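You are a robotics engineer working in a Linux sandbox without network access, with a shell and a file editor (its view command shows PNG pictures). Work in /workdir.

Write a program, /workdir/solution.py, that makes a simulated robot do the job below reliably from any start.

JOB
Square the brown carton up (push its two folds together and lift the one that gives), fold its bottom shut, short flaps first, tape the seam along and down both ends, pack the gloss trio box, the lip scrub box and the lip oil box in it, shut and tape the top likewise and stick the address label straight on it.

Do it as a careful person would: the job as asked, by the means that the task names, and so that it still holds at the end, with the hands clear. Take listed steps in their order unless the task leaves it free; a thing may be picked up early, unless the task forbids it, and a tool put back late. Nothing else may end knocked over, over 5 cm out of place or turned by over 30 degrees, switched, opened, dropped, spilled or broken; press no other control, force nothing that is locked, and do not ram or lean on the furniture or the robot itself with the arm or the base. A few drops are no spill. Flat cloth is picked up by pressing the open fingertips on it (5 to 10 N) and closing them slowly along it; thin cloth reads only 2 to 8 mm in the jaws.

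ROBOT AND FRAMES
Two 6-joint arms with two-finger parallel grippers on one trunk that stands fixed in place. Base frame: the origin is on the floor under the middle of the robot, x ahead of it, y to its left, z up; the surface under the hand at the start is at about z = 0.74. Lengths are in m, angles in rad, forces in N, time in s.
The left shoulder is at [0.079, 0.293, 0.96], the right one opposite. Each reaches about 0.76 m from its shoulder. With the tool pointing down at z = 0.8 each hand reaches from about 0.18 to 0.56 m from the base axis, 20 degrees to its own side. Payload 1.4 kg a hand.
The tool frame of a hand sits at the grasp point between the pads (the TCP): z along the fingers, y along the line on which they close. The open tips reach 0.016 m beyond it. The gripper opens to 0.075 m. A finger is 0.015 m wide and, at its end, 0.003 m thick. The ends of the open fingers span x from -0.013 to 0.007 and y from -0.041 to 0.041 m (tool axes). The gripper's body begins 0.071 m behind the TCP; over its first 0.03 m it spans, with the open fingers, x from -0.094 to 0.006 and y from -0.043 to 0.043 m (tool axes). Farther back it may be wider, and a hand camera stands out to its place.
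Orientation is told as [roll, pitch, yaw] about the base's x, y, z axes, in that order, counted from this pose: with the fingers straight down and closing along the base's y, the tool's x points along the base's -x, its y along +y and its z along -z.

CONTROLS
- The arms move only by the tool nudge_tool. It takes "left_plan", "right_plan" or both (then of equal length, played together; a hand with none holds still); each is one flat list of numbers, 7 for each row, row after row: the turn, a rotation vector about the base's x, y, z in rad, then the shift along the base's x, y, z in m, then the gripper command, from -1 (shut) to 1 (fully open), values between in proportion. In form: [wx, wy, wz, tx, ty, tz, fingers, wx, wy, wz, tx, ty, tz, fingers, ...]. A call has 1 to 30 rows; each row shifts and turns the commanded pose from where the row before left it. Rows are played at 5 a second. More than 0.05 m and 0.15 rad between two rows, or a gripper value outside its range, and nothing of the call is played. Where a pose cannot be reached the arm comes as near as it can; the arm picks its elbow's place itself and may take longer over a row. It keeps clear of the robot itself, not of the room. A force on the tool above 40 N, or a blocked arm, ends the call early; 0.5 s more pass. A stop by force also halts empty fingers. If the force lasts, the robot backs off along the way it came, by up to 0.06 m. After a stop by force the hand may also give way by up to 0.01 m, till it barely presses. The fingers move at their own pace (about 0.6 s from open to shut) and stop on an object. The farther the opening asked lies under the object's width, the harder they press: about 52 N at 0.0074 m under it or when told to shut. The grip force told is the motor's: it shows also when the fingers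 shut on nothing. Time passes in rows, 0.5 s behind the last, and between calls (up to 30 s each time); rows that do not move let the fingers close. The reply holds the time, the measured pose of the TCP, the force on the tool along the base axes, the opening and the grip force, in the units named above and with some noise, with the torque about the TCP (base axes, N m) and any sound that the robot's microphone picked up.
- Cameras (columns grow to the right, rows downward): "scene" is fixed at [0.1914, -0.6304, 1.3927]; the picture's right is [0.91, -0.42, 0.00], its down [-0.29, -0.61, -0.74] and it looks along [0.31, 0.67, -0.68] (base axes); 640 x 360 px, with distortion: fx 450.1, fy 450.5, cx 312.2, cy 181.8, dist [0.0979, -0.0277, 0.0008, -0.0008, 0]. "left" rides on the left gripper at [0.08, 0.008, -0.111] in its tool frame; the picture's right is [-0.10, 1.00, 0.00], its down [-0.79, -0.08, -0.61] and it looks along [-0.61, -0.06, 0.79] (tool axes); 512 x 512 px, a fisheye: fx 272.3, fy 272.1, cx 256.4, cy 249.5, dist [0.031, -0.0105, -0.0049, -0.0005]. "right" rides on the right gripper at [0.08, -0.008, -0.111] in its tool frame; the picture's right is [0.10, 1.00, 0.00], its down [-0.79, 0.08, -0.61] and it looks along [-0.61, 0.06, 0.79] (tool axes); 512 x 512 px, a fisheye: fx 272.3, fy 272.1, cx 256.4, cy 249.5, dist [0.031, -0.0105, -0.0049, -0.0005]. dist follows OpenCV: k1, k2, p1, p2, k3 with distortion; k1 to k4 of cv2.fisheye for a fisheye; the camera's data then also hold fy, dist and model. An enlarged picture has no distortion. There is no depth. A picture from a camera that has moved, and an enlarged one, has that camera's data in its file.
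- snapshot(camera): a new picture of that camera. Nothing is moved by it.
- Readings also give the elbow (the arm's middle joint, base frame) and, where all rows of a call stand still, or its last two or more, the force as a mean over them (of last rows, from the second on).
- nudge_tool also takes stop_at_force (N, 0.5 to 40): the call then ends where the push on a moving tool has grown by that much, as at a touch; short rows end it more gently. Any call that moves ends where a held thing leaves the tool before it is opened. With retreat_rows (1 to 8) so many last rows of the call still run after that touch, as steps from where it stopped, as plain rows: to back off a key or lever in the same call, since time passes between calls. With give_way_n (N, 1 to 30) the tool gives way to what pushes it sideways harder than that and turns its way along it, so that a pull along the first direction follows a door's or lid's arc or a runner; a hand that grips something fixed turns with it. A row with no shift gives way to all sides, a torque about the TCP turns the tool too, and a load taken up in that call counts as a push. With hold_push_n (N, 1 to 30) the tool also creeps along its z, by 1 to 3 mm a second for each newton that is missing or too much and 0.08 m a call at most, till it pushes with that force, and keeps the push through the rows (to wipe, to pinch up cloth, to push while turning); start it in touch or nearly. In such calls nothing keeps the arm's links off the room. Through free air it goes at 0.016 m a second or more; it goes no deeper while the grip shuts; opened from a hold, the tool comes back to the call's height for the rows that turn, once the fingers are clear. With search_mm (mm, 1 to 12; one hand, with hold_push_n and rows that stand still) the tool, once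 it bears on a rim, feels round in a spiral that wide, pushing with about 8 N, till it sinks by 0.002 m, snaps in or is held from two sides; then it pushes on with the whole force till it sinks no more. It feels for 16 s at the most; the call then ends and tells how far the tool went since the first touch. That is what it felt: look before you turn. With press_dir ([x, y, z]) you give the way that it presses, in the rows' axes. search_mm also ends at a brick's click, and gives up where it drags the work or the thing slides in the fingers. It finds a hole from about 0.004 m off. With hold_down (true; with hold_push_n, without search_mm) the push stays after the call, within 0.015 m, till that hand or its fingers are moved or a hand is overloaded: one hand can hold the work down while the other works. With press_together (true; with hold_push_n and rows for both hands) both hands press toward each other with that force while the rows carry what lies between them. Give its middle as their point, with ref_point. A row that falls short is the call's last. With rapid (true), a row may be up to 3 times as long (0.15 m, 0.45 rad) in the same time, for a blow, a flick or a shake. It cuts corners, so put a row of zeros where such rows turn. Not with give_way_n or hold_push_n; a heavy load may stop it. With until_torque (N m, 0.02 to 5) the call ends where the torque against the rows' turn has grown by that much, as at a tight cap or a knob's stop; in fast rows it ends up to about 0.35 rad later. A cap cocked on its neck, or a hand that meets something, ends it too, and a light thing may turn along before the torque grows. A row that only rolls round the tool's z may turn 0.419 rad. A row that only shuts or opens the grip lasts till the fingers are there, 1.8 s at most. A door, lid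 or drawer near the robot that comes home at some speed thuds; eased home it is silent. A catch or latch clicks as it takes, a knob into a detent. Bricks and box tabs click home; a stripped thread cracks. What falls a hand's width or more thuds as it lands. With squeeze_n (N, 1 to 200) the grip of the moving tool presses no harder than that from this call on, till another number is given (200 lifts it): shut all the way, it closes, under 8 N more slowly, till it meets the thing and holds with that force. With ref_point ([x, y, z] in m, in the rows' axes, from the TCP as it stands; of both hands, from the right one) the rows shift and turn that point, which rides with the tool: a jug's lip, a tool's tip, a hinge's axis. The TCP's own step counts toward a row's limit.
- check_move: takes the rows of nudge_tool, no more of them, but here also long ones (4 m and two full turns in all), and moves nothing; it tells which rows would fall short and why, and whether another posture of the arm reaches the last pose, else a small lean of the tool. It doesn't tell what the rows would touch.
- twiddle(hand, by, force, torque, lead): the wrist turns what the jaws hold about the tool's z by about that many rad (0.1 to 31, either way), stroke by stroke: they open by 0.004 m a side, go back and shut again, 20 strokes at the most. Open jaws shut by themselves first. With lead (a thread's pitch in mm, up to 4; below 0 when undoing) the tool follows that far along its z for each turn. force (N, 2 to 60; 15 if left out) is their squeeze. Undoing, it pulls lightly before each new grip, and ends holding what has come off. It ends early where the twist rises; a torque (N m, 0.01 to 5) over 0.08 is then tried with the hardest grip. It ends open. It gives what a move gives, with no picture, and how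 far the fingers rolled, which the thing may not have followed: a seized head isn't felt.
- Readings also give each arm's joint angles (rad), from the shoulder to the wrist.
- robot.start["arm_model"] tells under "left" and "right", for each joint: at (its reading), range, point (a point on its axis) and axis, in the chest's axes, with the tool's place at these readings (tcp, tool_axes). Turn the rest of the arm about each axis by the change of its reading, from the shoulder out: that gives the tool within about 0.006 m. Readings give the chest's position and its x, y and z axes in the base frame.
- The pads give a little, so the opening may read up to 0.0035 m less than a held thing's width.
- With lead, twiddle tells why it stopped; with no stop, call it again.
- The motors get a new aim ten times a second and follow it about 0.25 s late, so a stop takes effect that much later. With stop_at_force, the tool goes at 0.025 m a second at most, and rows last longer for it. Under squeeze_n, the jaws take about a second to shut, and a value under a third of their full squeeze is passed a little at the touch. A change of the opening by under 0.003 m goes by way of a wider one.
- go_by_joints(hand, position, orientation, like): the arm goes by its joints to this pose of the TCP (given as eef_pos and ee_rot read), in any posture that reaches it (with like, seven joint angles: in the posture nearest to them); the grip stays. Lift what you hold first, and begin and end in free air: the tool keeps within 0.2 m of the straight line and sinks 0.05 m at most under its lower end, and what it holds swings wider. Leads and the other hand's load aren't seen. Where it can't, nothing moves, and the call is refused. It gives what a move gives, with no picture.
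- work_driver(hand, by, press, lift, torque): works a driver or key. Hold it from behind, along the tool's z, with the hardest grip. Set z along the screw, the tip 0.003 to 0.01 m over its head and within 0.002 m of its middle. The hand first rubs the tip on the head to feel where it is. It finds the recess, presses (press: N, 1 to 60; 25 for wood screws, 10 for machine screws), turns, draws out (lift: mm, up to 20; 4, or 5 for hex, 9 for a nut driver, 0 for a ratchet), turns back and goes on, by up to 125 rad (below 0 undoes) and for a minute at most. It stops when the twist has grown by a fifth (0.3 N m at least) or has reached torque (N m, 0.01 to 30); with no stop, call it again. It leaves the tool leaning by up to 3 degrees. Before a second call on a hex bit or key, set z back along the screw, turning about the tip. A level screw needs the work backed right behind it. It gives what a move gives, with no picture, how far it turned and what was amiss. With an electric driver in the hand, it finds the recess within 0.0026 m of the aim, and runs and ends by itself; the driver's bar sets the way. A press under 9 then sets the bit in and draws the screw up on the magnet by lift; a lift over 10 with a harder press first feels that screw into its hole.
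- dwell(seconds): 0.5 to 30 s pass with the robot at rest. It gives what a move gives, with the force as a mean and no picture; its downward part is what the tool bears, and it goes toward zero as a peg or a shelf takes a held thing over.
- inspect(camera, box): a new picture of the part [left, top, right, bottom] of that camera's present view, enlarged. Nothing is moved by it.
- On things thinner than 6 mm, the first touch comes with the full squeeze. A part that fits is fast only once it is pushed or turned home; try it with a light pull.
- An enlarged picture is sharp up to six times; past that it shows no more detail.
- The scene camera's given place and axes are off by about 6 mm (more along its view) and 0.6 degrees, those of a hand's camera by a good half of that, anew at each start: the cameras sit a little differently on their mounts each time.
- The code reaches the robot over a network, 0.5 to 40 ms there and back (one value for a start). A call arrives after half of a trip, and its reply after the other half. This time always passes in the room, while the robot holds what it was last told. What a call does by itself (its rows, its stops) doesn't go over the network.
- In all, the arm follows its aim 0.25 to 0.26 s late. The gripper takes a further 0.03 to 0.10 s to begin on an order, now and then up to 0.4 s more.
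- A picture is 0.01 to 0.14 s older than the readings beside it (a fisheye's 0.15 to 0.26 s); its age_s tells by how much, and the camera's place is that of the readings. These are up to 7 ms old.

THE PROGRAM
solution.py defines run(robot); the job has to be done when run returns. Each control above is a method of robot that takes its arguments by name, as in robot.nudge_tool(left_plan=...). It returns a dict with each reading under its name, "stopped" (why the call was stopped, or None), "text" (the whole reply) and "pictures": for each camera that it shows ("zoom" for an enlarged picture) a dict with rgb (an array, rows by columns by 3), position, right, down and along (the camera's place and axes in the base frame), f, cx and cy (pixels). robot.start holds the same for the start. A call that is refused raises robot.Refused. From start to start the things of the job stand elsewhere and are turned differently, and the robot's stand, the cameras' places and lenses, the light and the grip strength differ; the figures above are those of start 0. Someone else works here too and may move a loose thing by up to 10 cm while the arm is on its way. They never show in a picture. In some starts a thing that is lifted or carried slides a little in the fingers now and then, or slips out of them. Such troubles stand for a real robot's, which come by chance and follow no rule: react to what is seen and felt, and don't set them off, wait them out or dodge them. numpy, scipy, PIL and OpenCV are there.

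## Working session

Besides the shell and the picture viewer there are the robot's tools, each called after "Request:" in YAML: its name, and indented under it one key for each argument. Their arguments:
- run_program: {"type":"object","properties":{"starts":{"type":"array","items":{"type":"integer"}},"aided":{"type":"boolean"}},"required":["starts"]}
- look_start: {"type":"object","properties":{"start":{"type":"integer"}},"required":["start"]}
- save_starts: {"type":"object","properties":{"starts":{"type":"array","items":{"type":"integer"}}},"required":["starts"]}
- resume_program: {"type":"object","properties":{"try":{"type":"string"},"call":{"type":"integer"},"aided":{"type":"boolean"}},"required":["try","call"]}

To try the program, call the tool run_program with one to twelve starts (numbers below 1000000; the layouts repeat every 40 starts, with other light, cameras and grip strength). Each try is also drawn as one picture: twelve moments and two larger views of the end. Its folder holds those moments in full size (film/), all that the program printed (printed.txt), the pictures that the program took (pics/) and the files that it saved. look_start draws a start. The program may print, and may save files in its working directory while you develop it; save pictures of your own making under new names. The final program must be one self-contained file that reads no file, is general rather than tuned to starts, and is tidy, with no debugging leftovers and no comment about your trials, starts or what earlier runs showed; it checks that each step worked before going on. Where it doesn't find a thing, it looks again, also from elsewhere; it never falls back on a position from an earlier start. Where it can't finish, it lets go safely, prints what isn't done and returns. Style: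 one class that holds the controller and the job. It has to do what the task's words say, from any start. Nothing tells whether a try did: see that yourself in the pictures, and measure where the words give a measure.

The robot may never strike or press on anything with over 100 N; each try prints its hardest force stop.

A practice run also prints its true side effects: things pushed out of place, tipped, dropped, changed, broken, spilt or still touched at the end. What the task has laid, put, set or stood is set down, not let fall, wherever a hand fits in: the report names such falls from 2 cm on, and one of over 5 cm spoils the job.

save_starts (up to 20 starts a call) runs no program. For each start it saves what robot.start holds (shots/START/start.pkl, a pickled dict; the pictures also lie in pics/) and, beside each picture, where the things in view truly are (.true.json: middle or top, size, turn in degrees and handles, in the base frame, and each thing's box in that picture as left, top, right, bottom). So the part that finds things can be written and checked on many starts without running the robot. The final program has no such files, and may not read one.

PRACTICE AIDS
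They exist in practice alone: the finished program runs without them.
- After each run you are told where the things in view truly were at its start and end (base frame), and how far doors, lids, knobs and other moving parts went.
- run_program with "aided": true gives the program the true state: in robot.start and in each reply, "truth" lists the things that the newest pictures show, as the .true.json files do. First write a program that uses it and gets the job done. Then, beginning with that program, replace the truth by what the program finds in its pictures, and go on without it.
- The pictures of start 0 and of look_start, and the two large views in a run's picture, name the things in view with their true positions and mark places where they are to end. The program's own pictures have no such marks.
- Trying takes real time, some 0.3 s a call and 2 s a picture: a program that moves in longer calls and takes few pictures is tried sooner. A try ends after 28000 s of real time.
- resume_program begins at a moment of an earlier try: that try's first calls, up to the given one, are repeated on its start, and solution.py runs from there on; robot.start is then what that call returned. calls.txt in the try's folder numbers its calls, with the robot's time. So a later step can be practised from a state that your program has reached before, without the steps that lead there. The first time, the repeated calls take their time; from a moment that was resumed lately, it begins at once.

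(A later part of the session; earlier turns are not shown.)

Request:
run_program:
  starts: [292,299,281,243,253,255]
  aided: true

```text
start 292: the program ran to its end; ended at 595 s after 270 calls; force stops 0; side effects: none; picture: runs/059_start292/film.png
truly, at the start (base frame, m): gloss trio box middle [0.253, -0.016, 0.753], turned -151.0 degrees; brown carton inside top [0.426, -0.106, 0.823], turned -125.0 degrees; lip scrub box middle [0.378, 0.294, 0.76], turned 49.0 degrees; lip oil box middle [0.533, 0.29, 0.756], turned 59.0 degrees; address label middle [0.537, 0.074, 0.815], turned -78.0 degrees; brown carton back bottom flap middle [0.296, -0.21, 0.751], turned to 0.0 degrees (shut 90.0, open 0.0); brown carton front bottom flap middle [0.388, -0.079, 0.742], turned to 0.0 degrees (shut 90.0, open 0.0); brown carton left bottom flap middle [0.408, -0.056, 0.748], turned to 0.0 degrees (shut 90.0, open 0.0); brown carton right bottom flap middle [0.282, -0.237, 0.745], turned to -0.0 degrees (shut 90.0, open 0.0); brown carton back wall middle [0.371, -0.262, 0.751], turned to 178.0 degrees (shut 90.0, open 0.0); brown carton left wall middle [0.48, -0.106, 0.748], turned to 2.0 degrees (shut 90.0, open 0.0); brown carton right wall middle [0.354, -0.287, 0.745], turned to 2.0 degrees (shut 90.0, open 0.0); brown carton back top flap middle [0.446, -0.314, 0.751], turned to 0.0 degrees (shut 90.0, open 0.0); brown carton front top flap middle [0.538, -0.183, 0.742], turned to 0.0 degrees (shut 90.0, open 0.0); brown carton left top flap middle [0.552, -0.156, 0.748], turned to 0.0 degrees (shut 90.0, open 0.0); label feeder middle [0.563, 0.08, 0.777], turned -78.0 degrees
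truly, at the end (base frame, m): brown carton middle [0.27, -0.082, 0.871], turned -90.0 degrees; gloss trio box middle [0.323, 0.212, 0.753], turned -180.0 degrees; brown carton inside top [0.352, -0.082, 0.916], turned -90.0 degrees; address label middle [0.537, 0.074, 0.815], turned -78.0 degrees; brown carton right bottom flap middle [0.35, -0.21, 0.959], turned to 0.0 degrees (shut 90.0, open 0.0); brown carton right wall middle [0.35, -0.21, 0.871], turned to 78.1 degrees (shut 90.0, open 0.0); brown carton left bottom flap middle [0.35, 0.014, 0.959], turned to 0.0 degrees (shut 90.0, open 0.0); brown carton left wall middle [0.35, 0.014, 0.871], turned to 78.1 degrees (shut 90.0, open 0.0); brown carton right top flap middle [0.35, -0.21, 0.784], turned to -0.0 degrees (shut 90.0, open 0.0); red tape gun middle [0.417, -0.565, 0.769], turned 4.0 degrees; brown carton back bottom flap middle [0.434, -0.114, 0.963], turned to -5.5 degrees (shut 90.0, open 0.0); brown carton front bottom flap middle [0.27, -0.082, 0.963], turned to 0.1 degrees (shut 90.0, open 0.0); brown carton left top flap middle [0.35, 0.014, 0.784], turned to 0.1 degrees (shut 90.0, open 0.0); brown carton back wall middle [0.43, -0.114, 0.871], turned to 101.9 degrees (shut 90.0, open 0.0); label feeder middle [0.563, 0.08, 0.777], turned -78.0 degrees; brown carton back top flap middle [0.43, -0.114, 0.78], turned to -0.1 degrees (shut 90.0, open 0.0)
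truly, parts that move: brown carton back bottom flap turns from 90 (shut) to 0 (open) degrees: 0 at the start, -21.7 to 0.2 on the way, -5.5 at the end; brown carton front bottom flap turns from 90 (shut) to 0 (open) degrees: 0 at the start, 0 to 0.2 on the way, 0.1 at the end; brown carton left bottom flap turns from 90 (shut) to 0 (open) degrees: 0 at the start, 0 to 0 on the way, 0 at the end; brown carton right bottom flap turns from 90 (shut) to 0 (open) degrees: -0 at the start, -0 to -0 on the way, 0 at the end; brown carton back wall turns from 90 (shut) to 0 (open) degrees: 178 at the start, 45 to 178 on the way, 101.9 at the end; brown carton left wall turns from 90 (shut) to 0 (open) degrees: 2 at the start, 2 to 135 on the way, 78.1 at the end; brown carton right wall turns from 90 (shut) to 0 (open) degrees: 2 at the start, 2 to 135 on the way, 78.1 at the end; brown carton back top flap turns from 90 (shut) to 0 (open) degrees: 0 at the start, -0.1 to 0 on the way, -0.1 at the end

start 299: the program ran to its end; ended at 626 s after 283 calls; force stops 0; side effects: none; picture: runs/059_start299/film.png
truly, at the start (base frame, m): brown carton middle [0.415, -0.136, 0.742], turned -84.0 degrees; gloss trio box middle [0.317, 0.209, 0.753], turned 23.0 degrees; brown carton inside top [0.371, -0.14, 0.823], turned -84.0 degrees; lip scrub box middle [0.55, 0.323, 0.76], turned 13.0 degrees; lip oil box middle [0.592, 0.201, 0.756], turned 9.0 degrees; address label middle [0.586, 0.091, 0.815], turned -91.0 degrees; brown carton left bottom flap middle [0.325, -0.115, 0.748], turned to 0.0 degrees (shut 90.0, open 0.0); brown carton front bottom flap middle [0.324, -0.145, 0.742], turned to 0.0 degrees (shut 90.0, open 0.0); brown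 carton left wall middle [0.412, -0.106, 0.748], turned to 2.0 degrees (shut 90.0, open 0.0); brown carton left top flap middle [0.499, -0.097, 0.748], turned to 0.0 degrees (shut 90.0, open 0.0); brown carton back bottom flap middle [0.341, -0.304, 0.751], turned to 0.0 degrees (shut 90.0, open 0.0); brown carton front top flap middle [0.506, -0.126, 0.742], turned to 0.0 degrees (shut 90.0, open 0.0); brown carton back wall middle [0.432, -0.295, 0.751], turned to 178.0 degrees (shut 90.0, open 0.0); brown carton right bottom flap middle [0.348, -0.334, 0.745], turned to -0.0 degrees (shut 90.0, open 0.0); brown carton right wall middle [0.435, -0.325, 0.745], turned to 2.0 degrees (shut 90.0, open 0.0); brown carton back top flap middle [0.522, -0.285, 0.751], turned to 0.0 degrees (shut 90.0, open 0.0)
truly, at the end (base frame, m): brown carton middle [0.298, -0.045, 0.871], turned -89.0 degrees; gloss trio box middle [0.317, 0.209, 0.753], turned 23.0 degrees; brown carton inside top [0.38, -0.044, 0.916], turned -89.0 degrees; lip scrub box middle [0.55, 0.323, 0.76], turned 13.0 degrees; lip oil box middle [0.592, 0.201, 0.756], turned 9.0 degrees; address label middle [0.586, 0.091, 0.815], turned -91.0 degrees; brown carton left bottom flap middle [0.378, 0.052, 0.959], turned to -0.0 degrees (shut 90.0, open 0.0); brown carton right bottom flap middle [0.38, -0.171, 0.959], turned to 0.8 degrees (shut 90.0, open 0.0); brown carton left wall middle [0.378, 0.052, 0.871], turned to 78.8 degrees (shut 90.0, open 0.0); brown carton right wall middle [0.38, -0.172, 0.871], turned to 78.8 degrees (shut 90.0, open 0.0); brown carton left top flap middle [0.378, 0.051, 0.784], turned to 0.6 degrees (shut 90.0, open 0.0); brown carton front bottom flap middle [0.299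, -0.045, 0.963], turned to 0.6 degrees (shut 90.0, open 0.0); brown carton right top flap middle [0.38, -0.172, 0.784], turned to 0.2 degrees (shut 90.0, open 0.0); red tape gun middle [0.485, -0.6, 0.769], turned 11.0 degrees; brown carton back bottom flap middle [0.471, -0.074, 0.961], turned to -15.8 degrees (shut 90.0, open 0.0); brown carton back wall middle [0.459, -0.075, 0.871], turned to 101.2 degrees (shut 90.0, open 0.0)
truly, parts that move: brown carton left bottom flap turns from 90 (shut) to 0 (open) degrees: 0 at the start, 0 to 0 on the way, -0 at the end; brown carton front bottom flap turns from 90 (shut) to 0 (open) degrees: 0 at the start, 0 to 1.1 on the way, 0.6 at the end; brown carton left wall turns from 90 (shut) to 0 (open) degrees: 2 at the start, 2 to 135 on the way, 78.8 at the end; brown carton left top flap turns from 90 (shut) to 0 (open) degrees: 0 at the start, -5.5 to 0.6 on the way, 0.6 at the end; brown carton back bottom flap turns from 90 (shut) to 0 (open) degrees: 0 at the start, -41.1 to 0 on the way, -15.8 at the end; brown carton front top flap turns from 90 (shut) to 0 (open) degrees: 0 at the start, 0 to 3.3 on the way, 1.5 at the end; brown carton back wall turns from 90 (shut) to 0 (open) degrees: 178 at the start, 45 to 178 on the way, 101.2 at the end; brown carton right bottom flap turns from 90 (shut) to 0 (open) degrees: -0 at the start, -0 to 0.8 on the way, 0.8 at the end

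start 281: the program ran to its end; ended at 1281 s after 424 calls; force stops 1, the hardest at 40 N; side effects: parcel right bottom is still touched; picture: runs/059_start281/film.png
truly, at the start (base frame, m): brown carton middle [0.484, -0.186, 0.742], turned -53.0 degrees; gloss trio box middle [0.476, 0.091, 0.753], turned -19.0 degrees; brown carton inside top [0.448, -0.213, 0.823], turned -53.0 degrees; lip scrub box middle [0.491, 0.247, 0.76], turned -56.0 degrees; lip oil box middle [0.536, 0.359, 0.756], turned -99.0 degrees; address label middle [0.639, 0.096, 0.815], turned -99.0 degrees; brown carton left bottom flap middle [0.396, -0.216, 0.748], turned to 0.0 degrees (shut 90.0, open 0.0); brown carton front bottom flap middle [0.411, -0.242, 0.742], turned to 0.0 degrees (shut 90.0, open 0.0); brown carton left wall middle [0.465, -0.162, 0.748], turned to 2.0 degrees (shut 90.0, open 0.0); brown carton left top flap middle [0.535, -0.109, 0.748], turned to 0.0 degrees (shut 90.0, open 0.0); brown carton front top flap middle [0.556, -0.131, 0.742], turned to 0.0 degrees (shut 90.0, open 0.0); brown carton back bottom flap middle [0.508, -0.369, 0.751], turned to 0.0 degrees (shut 90.0, open 0.0); label feeder middle [0.664, 0.092, 0.777], turned -99.0 degrees; brown carton back wall middle [0.581, -0.313, 0.751], turned to 178.0 degrees (shut 90.0, open 0.0); brown carton right bottom flap middle [0.53, -0.39, 0.745], turned to -0.0 degrees (shut 90.0, open 0.0)
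truly, at the end (base frame, m): brown carton middle [0.392, -0.316, 0.871], turned -167.0 degrees; gloss trio box middle [0.354, 0.265, 0.753], turned -7.0 degrees; brown carton inside top [0.411, -0.396, 0.916], turned -167.0 degrees; lip scrub box middle [0.491, 0.247, 0.76], turned -56.0 degrees; lip oil box middle [0.536, 0.359, 0.756], turned -99.0 degrees; address label middle [0.639, 0.096, 0.815], turned -99.0 degrees; brown carton right bottom flap middle [0.281, -0.422, 0.959], turned to -1.6 degrees (shut 90.0, open 0.0); brown carton back bottom flap middle [0.39, -0.479, 0.963], turned to 0.7 degrees (shut 90.0, open 0.0); brown carton front bottom flap middle [0.392, -0.316, 0.963], turned to 0.0 degrees (shut 90.0, open 0.0); brown carton right wall middle [0.282, -0.423, 0.871], turned to 75.8 degrees (shut 90.0, open 0.0); brown carton back wall middle [0.39, -0.48, 0.871], turned to 104.2 degrees (shut 90.0, open 0.0); brown carton left bottom flap middle [0.499, -0.373, 0.959], turned to 1.2 degrees (shut 90.0, open 0.0); brown carton right top flap middle [0.282, -0.422, 0.784], turned to -0.5 degrees (shut 90.0, open 0.0); brown carton left wall middle [0.5, -0.373, 0.871], turned to 75.8 degrees (shut 90.0, open 0.0); brown carton back top flap middle [0.39, -0.479, 0.78], turned to 1.1 degrees (shut 90.0, open 0.0); brown carton front top flap middle [0.392, -0.316, 0.78], turned to 0.2 degrees (shut 90.0, open 0.0)
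truly, parts that move: brown carton left bottom flap turns from 90 (shut) to 0 (open) degrees: 0 at the start, -1.4 to 1.8 on the way, 1.2 at the end; brown carton front bottom flap turns from 90 (shut) to 0 (open) degrees: 0 at the start, 0 to 0.9 on the way, 0 at the end; brown carton left wall turns from 90 (shut) to 0 (open) degrees: 2 at the start, 2 to 135 on the way, 75.8 at the end; brown carton left top flap turns from 90 (shut) to 0 (open) degrees: 0 at the start, 0 to 0.1 on the way, 0 at the end; brown carton front top flap turns from 90 (shut) to 0 (open) degrees: 0 at the start, -2.1 to 1.4 on the way, 0.2 at the end; brown carton back bottom flap turns from 90 (shut) to 0 (open) degrees: 0 at the start, -13.1 to 2.2 on the way, 0.7 at the end; brown carton back wall turns from 90 (shut) to 0 (open) degrees: 178 at the start, 45 to 178 on the way, 104.2 at the end; brown carton right bottom flap turns from 90 (shut) to 0 (open) degrees: -0 at the start, -1.6 to 3.7 on the way, -1.6 at the end
Trying to gun back: a move was stopped (stopped in row 11 (right hand): the held thing left the tool; the commanded pose is now the measured one).
Trying to make room: the gloss trio box is not in the jaws.
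Trying to stand the carton bottom up: a move was stopped (stopped in row 3 (left hand): the force on the tool passed its limit at 40 N (the readings are from after the stop); the commanded pose is now the measured one).
Trying to stand the carton bottom up: the right arm cannot reach its place.
Trying to stand the carton bottom up: the hands find no way to lead the carton.
Trying to stand the carton bottom up: the hands find no way to lead the carton.
Not done: stand the carton bottom up

start 243: the program ran to its end; ended at 680 s after 304 calls; force stops 0; side effects: none; picture: runs/059_start243/film.png
truly, at the start (base frame, m): brown carton middle [0.43, -0.187, 0.742], turned -63.0 degrees; gloss trio box middle [0.305, 0.0, 0.753], turned 30.0 degrees; brown carton inside top [0.391, -0.207, 0.823], turned -63.0 degrees; lip scrub box middle [0.507, 0.222, 0.76], turned 118.0 degrees; lip oil box middle [0.195, 0.151, 0.756], turned -105.0 degrees; address label middle [0.486, 0.099, 0.815], turned -94.0 degrees; brown carton left bottom flap middle [0.339, -0.2, 0.748], turned to 0.0 degrees (shut 90.0, open 0.0); brown carton front bottom flap middle [0.349, -0.229, 0.742], turned to 0.0 degrees (shut 90.0, open 0.0); brown carton left wall middle [0.417, -0.16, 0.748], turned to 2.0 degrees (shut 90.0, open 0.0); brown carton left top flap middle [0.494, -0.12, 0.748], turned to 0.0 degrees (shut 90.0, open 0.0); label feeder middle [0.512, 0.097, 0.777], turned -94.0 degrees; brown carton front top flap middle [0.512, -0.145, 0.742], turned to 0.0 degrees (shut 90.0, open 0.0); brown carton back bottom flap middle [0.423, -0.371, 0.751], turned to 0.0 degrees (shut 90.0, open 0.0); brown carton back wall middle [0.504, -0.329, 0.751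], turned to 178.0 degrees (shut 90.0, open 0.0); brown carton right bottom flap middle [0.44, -0.396, 0.745], turned to -0.0 degrees (shut 90.0, open 0.0); brown carton back top flap middle [0.585, -0.287, 0.751], turned to 0.0 degrees (shut 90.0, open 0.0)
truly, at the end (base frame, m): brown carton middle [0.304, -0.156, 0.742], turned -91.0 degrees; gloss trio box middle [0.343, 0.267, 0.753], turned 173.0 degrees; brown carton inside top [0.259, -0.156, 0.823], turned -91.0 degrees; lip oil box middle [0.195, 0.151, 0.756], turned -105.0 degrees; address label middle [0.486, 0.099, 0.815], turned -94.0 degrees; brown carton right wall middle [0.302, -0.346, 0.745], turned to 2.0 degrees (shut 90.0, open 0.0); brown carton back wall middle [0.302, -0.316, 0.751], turned to 178.0 degrees (shut 90.0, open 0.0); brown carton right bottom flap middle [0.214, -0.345, 0.745], turned to 0.0 degrees (shut 90.0, open 0.0); brown carton right top flap middle [0.389, -0.347, 0.745], turned to 0.0 degrees (shut 90.0, open 0.0); brown carton back bottom flap middle [0.211, -0.315, 0.751], turned to 0.0 degrees (shut 90.0, open 0.0); red tape gun middle [0.335, -0.562, 0.769], turned 9.0 degrees; brown carton back top flap middle [0.393, -0.317, 0.751], turned to 0.0 degrees (shut 90.0, open 0.0); label feeder middle [0.512, 0.097, 0.777], turned -94.0 degrees; brown carton front bottom flap middle [0.212, -0.155, 0.742], turned to 0.1 degrees (shut 90.0, open 0.0); brown carton front top flap middle [0.395, -0.157, 0.742], turned to 0.0 degrees (shut 90.0, open 0.0); brown carton left wall middle [0.304, -0.126, 0.748], turned to 2.0 degrees (shut 90.0, open 0.0)
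truly, parts that move: brown carton left bottom flap turns from 90 (shut) to 0 (open) degrees: 0 at the start, 0 to 0 on the way, 0 at the end; brown carton front bottom flap turns from 90 (shut) to 0 (open) degrees: 0 at the start, 0 to 0.1 on the way, 0.1 at the end; brown carton left wall turns from 90 (shut) to 0 (open) degrees: 2 at the start, 2 to 2 on the way, 2 at the end; brown carton left top flap turns from 90 (shut) to 0 (open) degrees: 0 at the start, 0 to 0 on the way, 0 at the end; brown carton front top flap turns from 90 (shut) to 0 (open) degrees: 0 at the start, 0 to 0 on the way, 0 at the end; brown carton back bottom flap turns from 90 (shut) to 0 (open) degrees: 0 at the start, 0 to 0 on the way, 0 at the end; brown carton back wall turns from 90 (shut) to 0 (open) degrees: 178 at the start, 178 to 178 on the way, 178 at the end; brown carton right bottom flap turns from 90 (shut) to 0 (open) degrees: -0 at the start, -0 to -0 on the way, 0 at the end
Trying to square the carton up: the right arm cannot reach its place.
Trying to square the carton up: the right arm cannot reach its place.
Trying to square the carton up: the right arm cannot reach its place.
Trying to square the carton up: the right arm cannot reach its place.
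Not done: square the carton up; stand the carton bottom up

start 253: the program ran to its end; ended at 613 s after 280 calls; force stops 0; side effects: none; picture: runs/059_start253/film.png
truly, at the start (base frame, m): brown carton middle [0.342, -0.084, 0.742], turned -121.0 degrees; gloss trio box middle [0.215, 0.161, 0.753], turned 165.0 degrees; brown carton inside top [0.303, -0.061, 0.823], turned -121.0 degrees; lip scrub box middle [0.456, 0.367, 0.76], turned -174.0 degrees; lip oil box middle [0.311, 0.344, 0.756], turned 140.0 degrees; address label middle [0.489, 0.168, 0.815], turned -117.0 degrees; brown carton left wall middle [0.357, -0.058, 0.748], turned to 2.0 degrees (shut 90.0, open 0.0); brown carton left bottom flap middle [0.282, -0.013, 0.748], turned to 0.0 degrees (shut 90.0, open 0.0); brown carton front bottom flap middle [0.263, -0.037, 0.742], turned to 0.0 degrees (shut 90.0, open 0.0); brown carton left top flap middle [0.432, -0.103, 0.748], turned to 0.0 degrees (shut 90.0, open 0.0); brown carton front top flap middle [0.42, -0.131, 0.742], turned to 0.0 degrees (shut 90.0, open 0.0); brown carton back wall middle [0.26, -0.221, 0.751], turned to 178.0 degrees (shut 90.0, open 0.0); brown carton back bottom flap middle [0.181, -0.174, 0.751], turned to 0.0 degrees (shut 90.0, open 0.0); label feeder middle [0.513, 0.156, 0.777], turned -117.0 degrees; brown carton back top flap middle [0.338, -0.268, 0.751], turned to 0.0 degrees (shut 90.0, open 0.0); brown carton right wall middle [0.244, -0.247, 0.745], turned to 2.0 degrees (shut 90.0, open 0.0)
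truly, at the end (base frame, m): brown carton middle [0.302, -0.02, 0.871], turned -91.0 degrees; gloss trio box middle [0.395, 0.263, 0.753], turned 64.0 degrees; brown carton inside top [0.384, -0.022, 0.916], turned -91.0 degrees; lip scrub box middle [0.456, 0.367, 0.76], turned -174.0 degrees; lip oil box middle [0.328, 0.425, 0.756], turned 143.0 degrees; address label middle [0.489, 0.168, 0.815], turned -117.0 degrees; brown carton left bottom flap middle [0.384, 0.071, 0.959], turned to 0.0 degrees (shut 90.0, open 0.0); brown carton left wall middle [0.384, 0.071, 0.871], turned to 76.5 degrees (shut 90.0, open 0.0); red tape gun middle [0.341, -0.473, 0.769], turned -5.0 degrees; brown carton right bottom flap middle [0.379, -0.152, 0.959], turned to 1.0 degrees (shut 90.0, open 0.0); brown carton front bottom flap middle [0.302, -0.02, 0.963], turned to -0.6 degrees (shut 90.0, open 0.0); brown carton right wall middle [0.379, -0.152, 0.871], turned to 76.5 degrees (shut 90.0, open 0.0); brown carton left top flap middle [0.384, 0.072, 0.784], turned to -1.3 degrees (shut 90.0, open 0.0); label feeder middle [0.513, 0.156, 0.777], turned -117.0 degrees; brown carton right top flap middle [0.378, -0.152, 0.784], turned to 0.0 degrees (shut 90.0, open 0.0); brown carton back bottom flap middle [0.462, -0.061, 0.963], turned to -1.9 degrees (shut 90.0, open 0.0)
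truly, parts that move: brown carton left wall turns from 90 (shut) to 0 (open) degrees: 2 at the start, 2 to 135 on the way, 76.5 at the end; brown carton left bottom flap turns from 90 (shut) to 0 (open) degrees: 0 at the start, 0 to 0 on the way, 0 at the end; brown carton front bottom flap turns from 90 (shut) to 0 (open) degrees: 0 at the start, -0.6 to 1.2 on the way, -0.6 at the end; brown carton left top flap turns from 90 (shut) to 0 (open) degrees: 0 at the start, -1.5 to 0.6 on the way, -1.3 at the end; brown carton front top flap turns from 90 (shut) to 0 (open) degrees: 0 at the start, 0 to 2.3 on the way, 1.2 at the end; brown carton back wall turns from 90 (shut) to 0 (open) degrees: 178 at the start, 45 to 178 on the way, 103.5 at the end; brown carton back bottom flap turns from 90 (shut) to 0 (open) degrees: 0 at the start, -21.1 to 3.7 on the way, -1.9 at the end; brown carton back top flap turns from 90 (shut) to 0 (open) degrees: 0 at the start, 0 to 0.5 on the way, 0.5 at the end

start 255: the program ran to its end; ended at 776 s after 352 calls; force stops 0; side effects: none; picture: runs/059_start255/film.png
truly, at the start (base frame, m): brown carton middle [0.325, -0.1, 0.742], turned -110.0 degrees; gloss trio box middle [0.364, 0.097, 0.753], turned 31.0 degrees; brown carton inside top [0.283, -0.085, 0.823], turned -110.0 degrees; lip scrub box middle [0.436, 0.309, 0.76], turned -126.0 degrees; lip oil box middle [0.268, 0.234, 0.756], turned -141.0 degrees; address label middle [0.484, 0.148, 0.815], turned -96.0 degrees; brown carton left wall middle [0.335, -0.071, 0.748], turned to 2.0 degrees (shut 90.0, open 0.0); brown carton left bottom flap middle [0.253, -0.042, 0.748], turned to 0.0 degrees (shut 90.0, open 0.0);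 brown carton front bottom flap middle [0.239, -0.069, 0.742], turned to 0.0 degrees (shut 90.0, open 0.0); brown carton left top flap middle [0.417, -0.101, 0.748], turned to 0.0 degrees (shut 90.0, open 0.0); brown carton front top flap middle [0.411, -0.131, 0.742], turned to 0.0 degrees (shut 90.0, open 0.0); label feeder middle [0.51, 0.145, 0.777], turned -96.0 degrees; brown carton back wall middle [0.271, -0.25, 0.751], turned to 178.0 degrees (shut 90.0, open 0.0); brown carton back bottom flap middle [0.185, -0.22, 0.751], turned to 0.0 degrees (shut 90.0, open 0.0); brown carton back top flap middle [0.357, -0.281, 0.751], turned to 0.0 degrees (shut 90.0, open 0.0); brown carton right wall middle [0.261, -0.279, 0.745], turned to 2.0 degrees (shut 90.0, open 0.0)
truly, at the end (base frame, m): brown carton middle [0.293, -0.074, 0.871], turned -90.0 degrees; brown carton inside top [0.375, -0.074, 0.916], turned -90.0 degrees; lip oil box middle [0.268, 0.234, 0.756], turned -141.0 degrees; address label middle [0.484, 0.148, 0.815], turned -96.0 degrees; brown carton right bottom flap middle [0.374, -0.189, 0.959], turned to 0.1 degrees (shut 90.0, open 0.0); brown carton left bottom flap middle [0.375, 0.035, 0.959], turned to -0.0 degrees (shut 90.0, open 0.0); brown carton right wall middle [0.374, -0.189, 0.871], turned to 88.1 degrees (shut 90.0, open 0.0); red tape gun middle [0.363, -0.491, 0.769], turned 4.0 degrees; brown carton left wall middle [0.375, 0.035, 0.871], turned to 88.1 degrees (shut 90.0, open 0.0); brown carton right top flap middle [0.374, -0.188, 0.784], turned to 0.4 degrees (shut 90.0, open 0.0); brown carton front bottom flap middle [0.293, -0.074, 0.963], turned to 0.4 degrees (shut 90.0, open 0.0); label feeder middle [0.51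, 0.145, 0.777], turned -96.0 degrees; brown carton left top flap middle [0.375, 0.034, 0.784], turned to 1.2 degrees (shut 90.0, open 0.0); brown carton back bottom flap middle [0.462, -0.08, 0.962], turned to -7.6 degrees (shut 90.0, open 0.0); brown carton back wall middle [0.457, -0.08, 0.871], turned to 91.9 degrees (shut 90.0, open 0.0); brown carton front top flap middle [0.294, -0.074, 0.78], turned to 1.2 degrees (shut 90.0, open 0.0)
truly, parts that move: brown carton left wall turns from 90 (shut) to 0 (open) degrees: 2 at the start, 2 to 135 on the way, 88.1 at the end; brown carton left bottom flap turns from 90 (shut) to 0 (open) degrees: 0 at the start, 0 to 0 on the way, -0 at the end; brown carton front bottom flap turns from 90 (shut) to 0 (open) degrees: 0 at the start, 0 to 0.4 on the way, 0.4 at the end; brown carton left top flap turns from 90 (shut) to 0 (open) degrees: 0 at the start, -0.3 to 3.7 on the way, 1.2 at the end; brown carton front top flap turns from 90 (shut) to 0 (open) degrees: 0 at the start, 0 to 1.2 on the way, 1.2 at the end; brown carton back wall turns from 90 (shut) to 0 (open) degrees: 178 at the start, 45 to 178 on the way, 91.9 at the end; brown carton back bottom flap turns from 90 (shut) to 0 (open) degrees: 0 at the start, -26.6 to 0 on the way, -7.6 at the end; brown carton back top flap turns from 90 (shut) to 0 (open) degrees: 0 at the start, -1.1 to 0 on the way, -1.1 at the end
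Trying to square the carton up: neither fold gives.
Trying to square the carton up: neither fold gives.
Trying to square the carton up: neither fold gives.
```

```bash
cd /workdir && wc -l src/*.py && cat b.sh lg.sh mv.sh
```

```text
   225 src/a_base.py
   241 src/ba_vision.py
   218 src/bb_things.py
   294 src/c_move.py
   347 src/d_see.py
   822 src/e_job.py
   170 src/z_dev.py
  2317 total
#!/bin/sh
# ./b.sh final | ./b.sh LAST [RUN STEP]
cd /workdir
cat src/a_base.py src/ba_vision.py src/bb_things.py src/c_move.py src/d_see.py src/e_job.py > solution.py
[ "$1" = final ] && exit
cat src/z_dev.py >> solution.py
echo "LAST = ${1:-99}" >> solution.py
if [ -n "$2" ]; then echo "RESUME = ('$2', $3)" >> solution.py; grep "^STEP $3 " runs/$2/log.txt; else echo "RESUME = None" >> solution.py; fi
python3 -m py_compile solution.py
#!/bin/sh
# lg.sh RUN [from-pattern]: compact log
grep -v "^left_\|^right_\|^time\|^find\|^cal\|^lef$\|^chest\|^{'" runs/$1/log.txt | sed -n "/${2:-STEP 2}/,\$p" | grep -v "recognize.*0\.[3-9][0-9] 0\.[3-9][0-9] moved [0-9] " | sed 's/ the / /g; s/carton true //; s/flaps //; s/STEP \([0-9]*\) .* call/S\1/; s/ real.*//' | cut -c1-${3:-200}
#!/bin/sh
# mv.sh RUN STEP PATTERN [from,to] : compact moves of one step
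awk -v s="$2" '/^STEP/{on=($2==s)} on' runs/$1/moves.txt | grep -E "$3" | sed -E 's/[a-z_]+:([0-9]+)<[a-z_<>]+:[0-9]+/\1/; s/ [lr]w=[0-9]*//g; s/ w0//g; s/ t[0-9]+ / /' | sed -n "${4:-1,40}p" | cut -c1-${5:-200}
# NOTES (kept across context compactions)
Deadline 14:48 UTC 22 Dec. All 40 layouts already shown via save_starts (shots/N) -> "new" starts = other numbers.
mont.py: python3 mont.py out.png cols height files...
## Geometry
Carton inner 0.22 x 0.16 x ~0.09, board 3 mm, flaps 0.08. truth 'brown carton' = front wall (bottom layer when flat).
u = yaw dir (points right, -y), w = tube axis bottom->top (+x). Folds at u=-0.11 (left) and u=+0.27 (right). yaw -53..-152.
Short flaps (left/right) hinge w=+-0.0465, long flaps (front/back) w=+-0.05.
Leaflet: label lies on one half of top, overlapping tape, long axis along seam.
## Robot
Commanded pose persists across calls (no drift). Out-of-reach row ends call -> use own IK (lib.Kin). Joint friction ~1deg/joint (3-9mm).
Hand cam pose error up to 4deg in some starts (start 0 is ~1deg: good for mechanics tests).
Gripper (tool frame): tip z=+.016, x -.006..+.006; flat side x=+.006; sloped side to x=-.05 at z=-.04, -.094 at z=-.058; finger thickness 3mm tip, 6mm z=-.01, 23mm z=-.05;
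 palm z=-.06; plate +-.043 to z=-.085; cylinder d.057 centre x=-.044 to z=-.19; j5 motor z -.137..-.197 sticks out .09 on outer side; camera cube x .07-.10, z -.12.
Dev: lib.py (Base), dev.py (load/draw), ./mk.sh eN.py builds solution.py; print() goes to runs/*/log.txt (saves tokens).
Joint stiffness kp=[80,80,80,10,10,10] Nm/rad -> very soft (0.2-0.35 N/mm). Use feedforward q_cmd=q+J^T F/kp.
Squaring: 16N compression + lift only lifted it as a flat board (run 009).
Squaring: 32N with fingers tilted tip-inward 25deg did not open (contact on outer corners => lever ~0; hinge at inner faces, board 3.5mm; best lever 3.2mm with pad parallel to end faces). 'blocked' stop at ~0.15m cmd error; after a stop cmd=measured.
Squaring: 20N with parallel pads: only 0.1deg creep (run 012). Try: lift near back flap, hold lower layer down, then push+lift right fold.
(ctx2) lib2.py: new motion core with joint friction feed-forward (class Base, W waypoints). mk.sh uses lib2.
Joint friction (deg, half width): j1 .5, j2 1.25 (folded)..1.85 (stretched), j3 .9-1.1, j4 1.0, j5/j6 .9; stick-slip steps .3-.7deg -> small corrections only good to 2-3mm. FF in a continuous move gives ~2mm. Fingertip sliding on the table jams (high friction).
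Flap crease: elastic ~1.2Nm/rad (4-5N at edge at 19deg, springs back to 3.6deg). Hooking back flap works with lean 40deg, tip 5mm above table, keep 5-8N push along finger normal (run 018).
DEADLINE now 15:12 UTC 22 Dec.
SQUARING WORKS (run 019, e7.py): closed fingers, closing dir along u; left leaning out 25deg (undercut), right leaning in 8deg (overhang); 15N, lift right fold 60mm, then 25N -> opens to 25deg (limited by fold height).
Walls spring back ~62deg (92->30, 117->52): must over-fold to ~152. Opens at 15-20N. Base.save()/states.pkl restores my controller state on resume_program; s.mem for own data.
```

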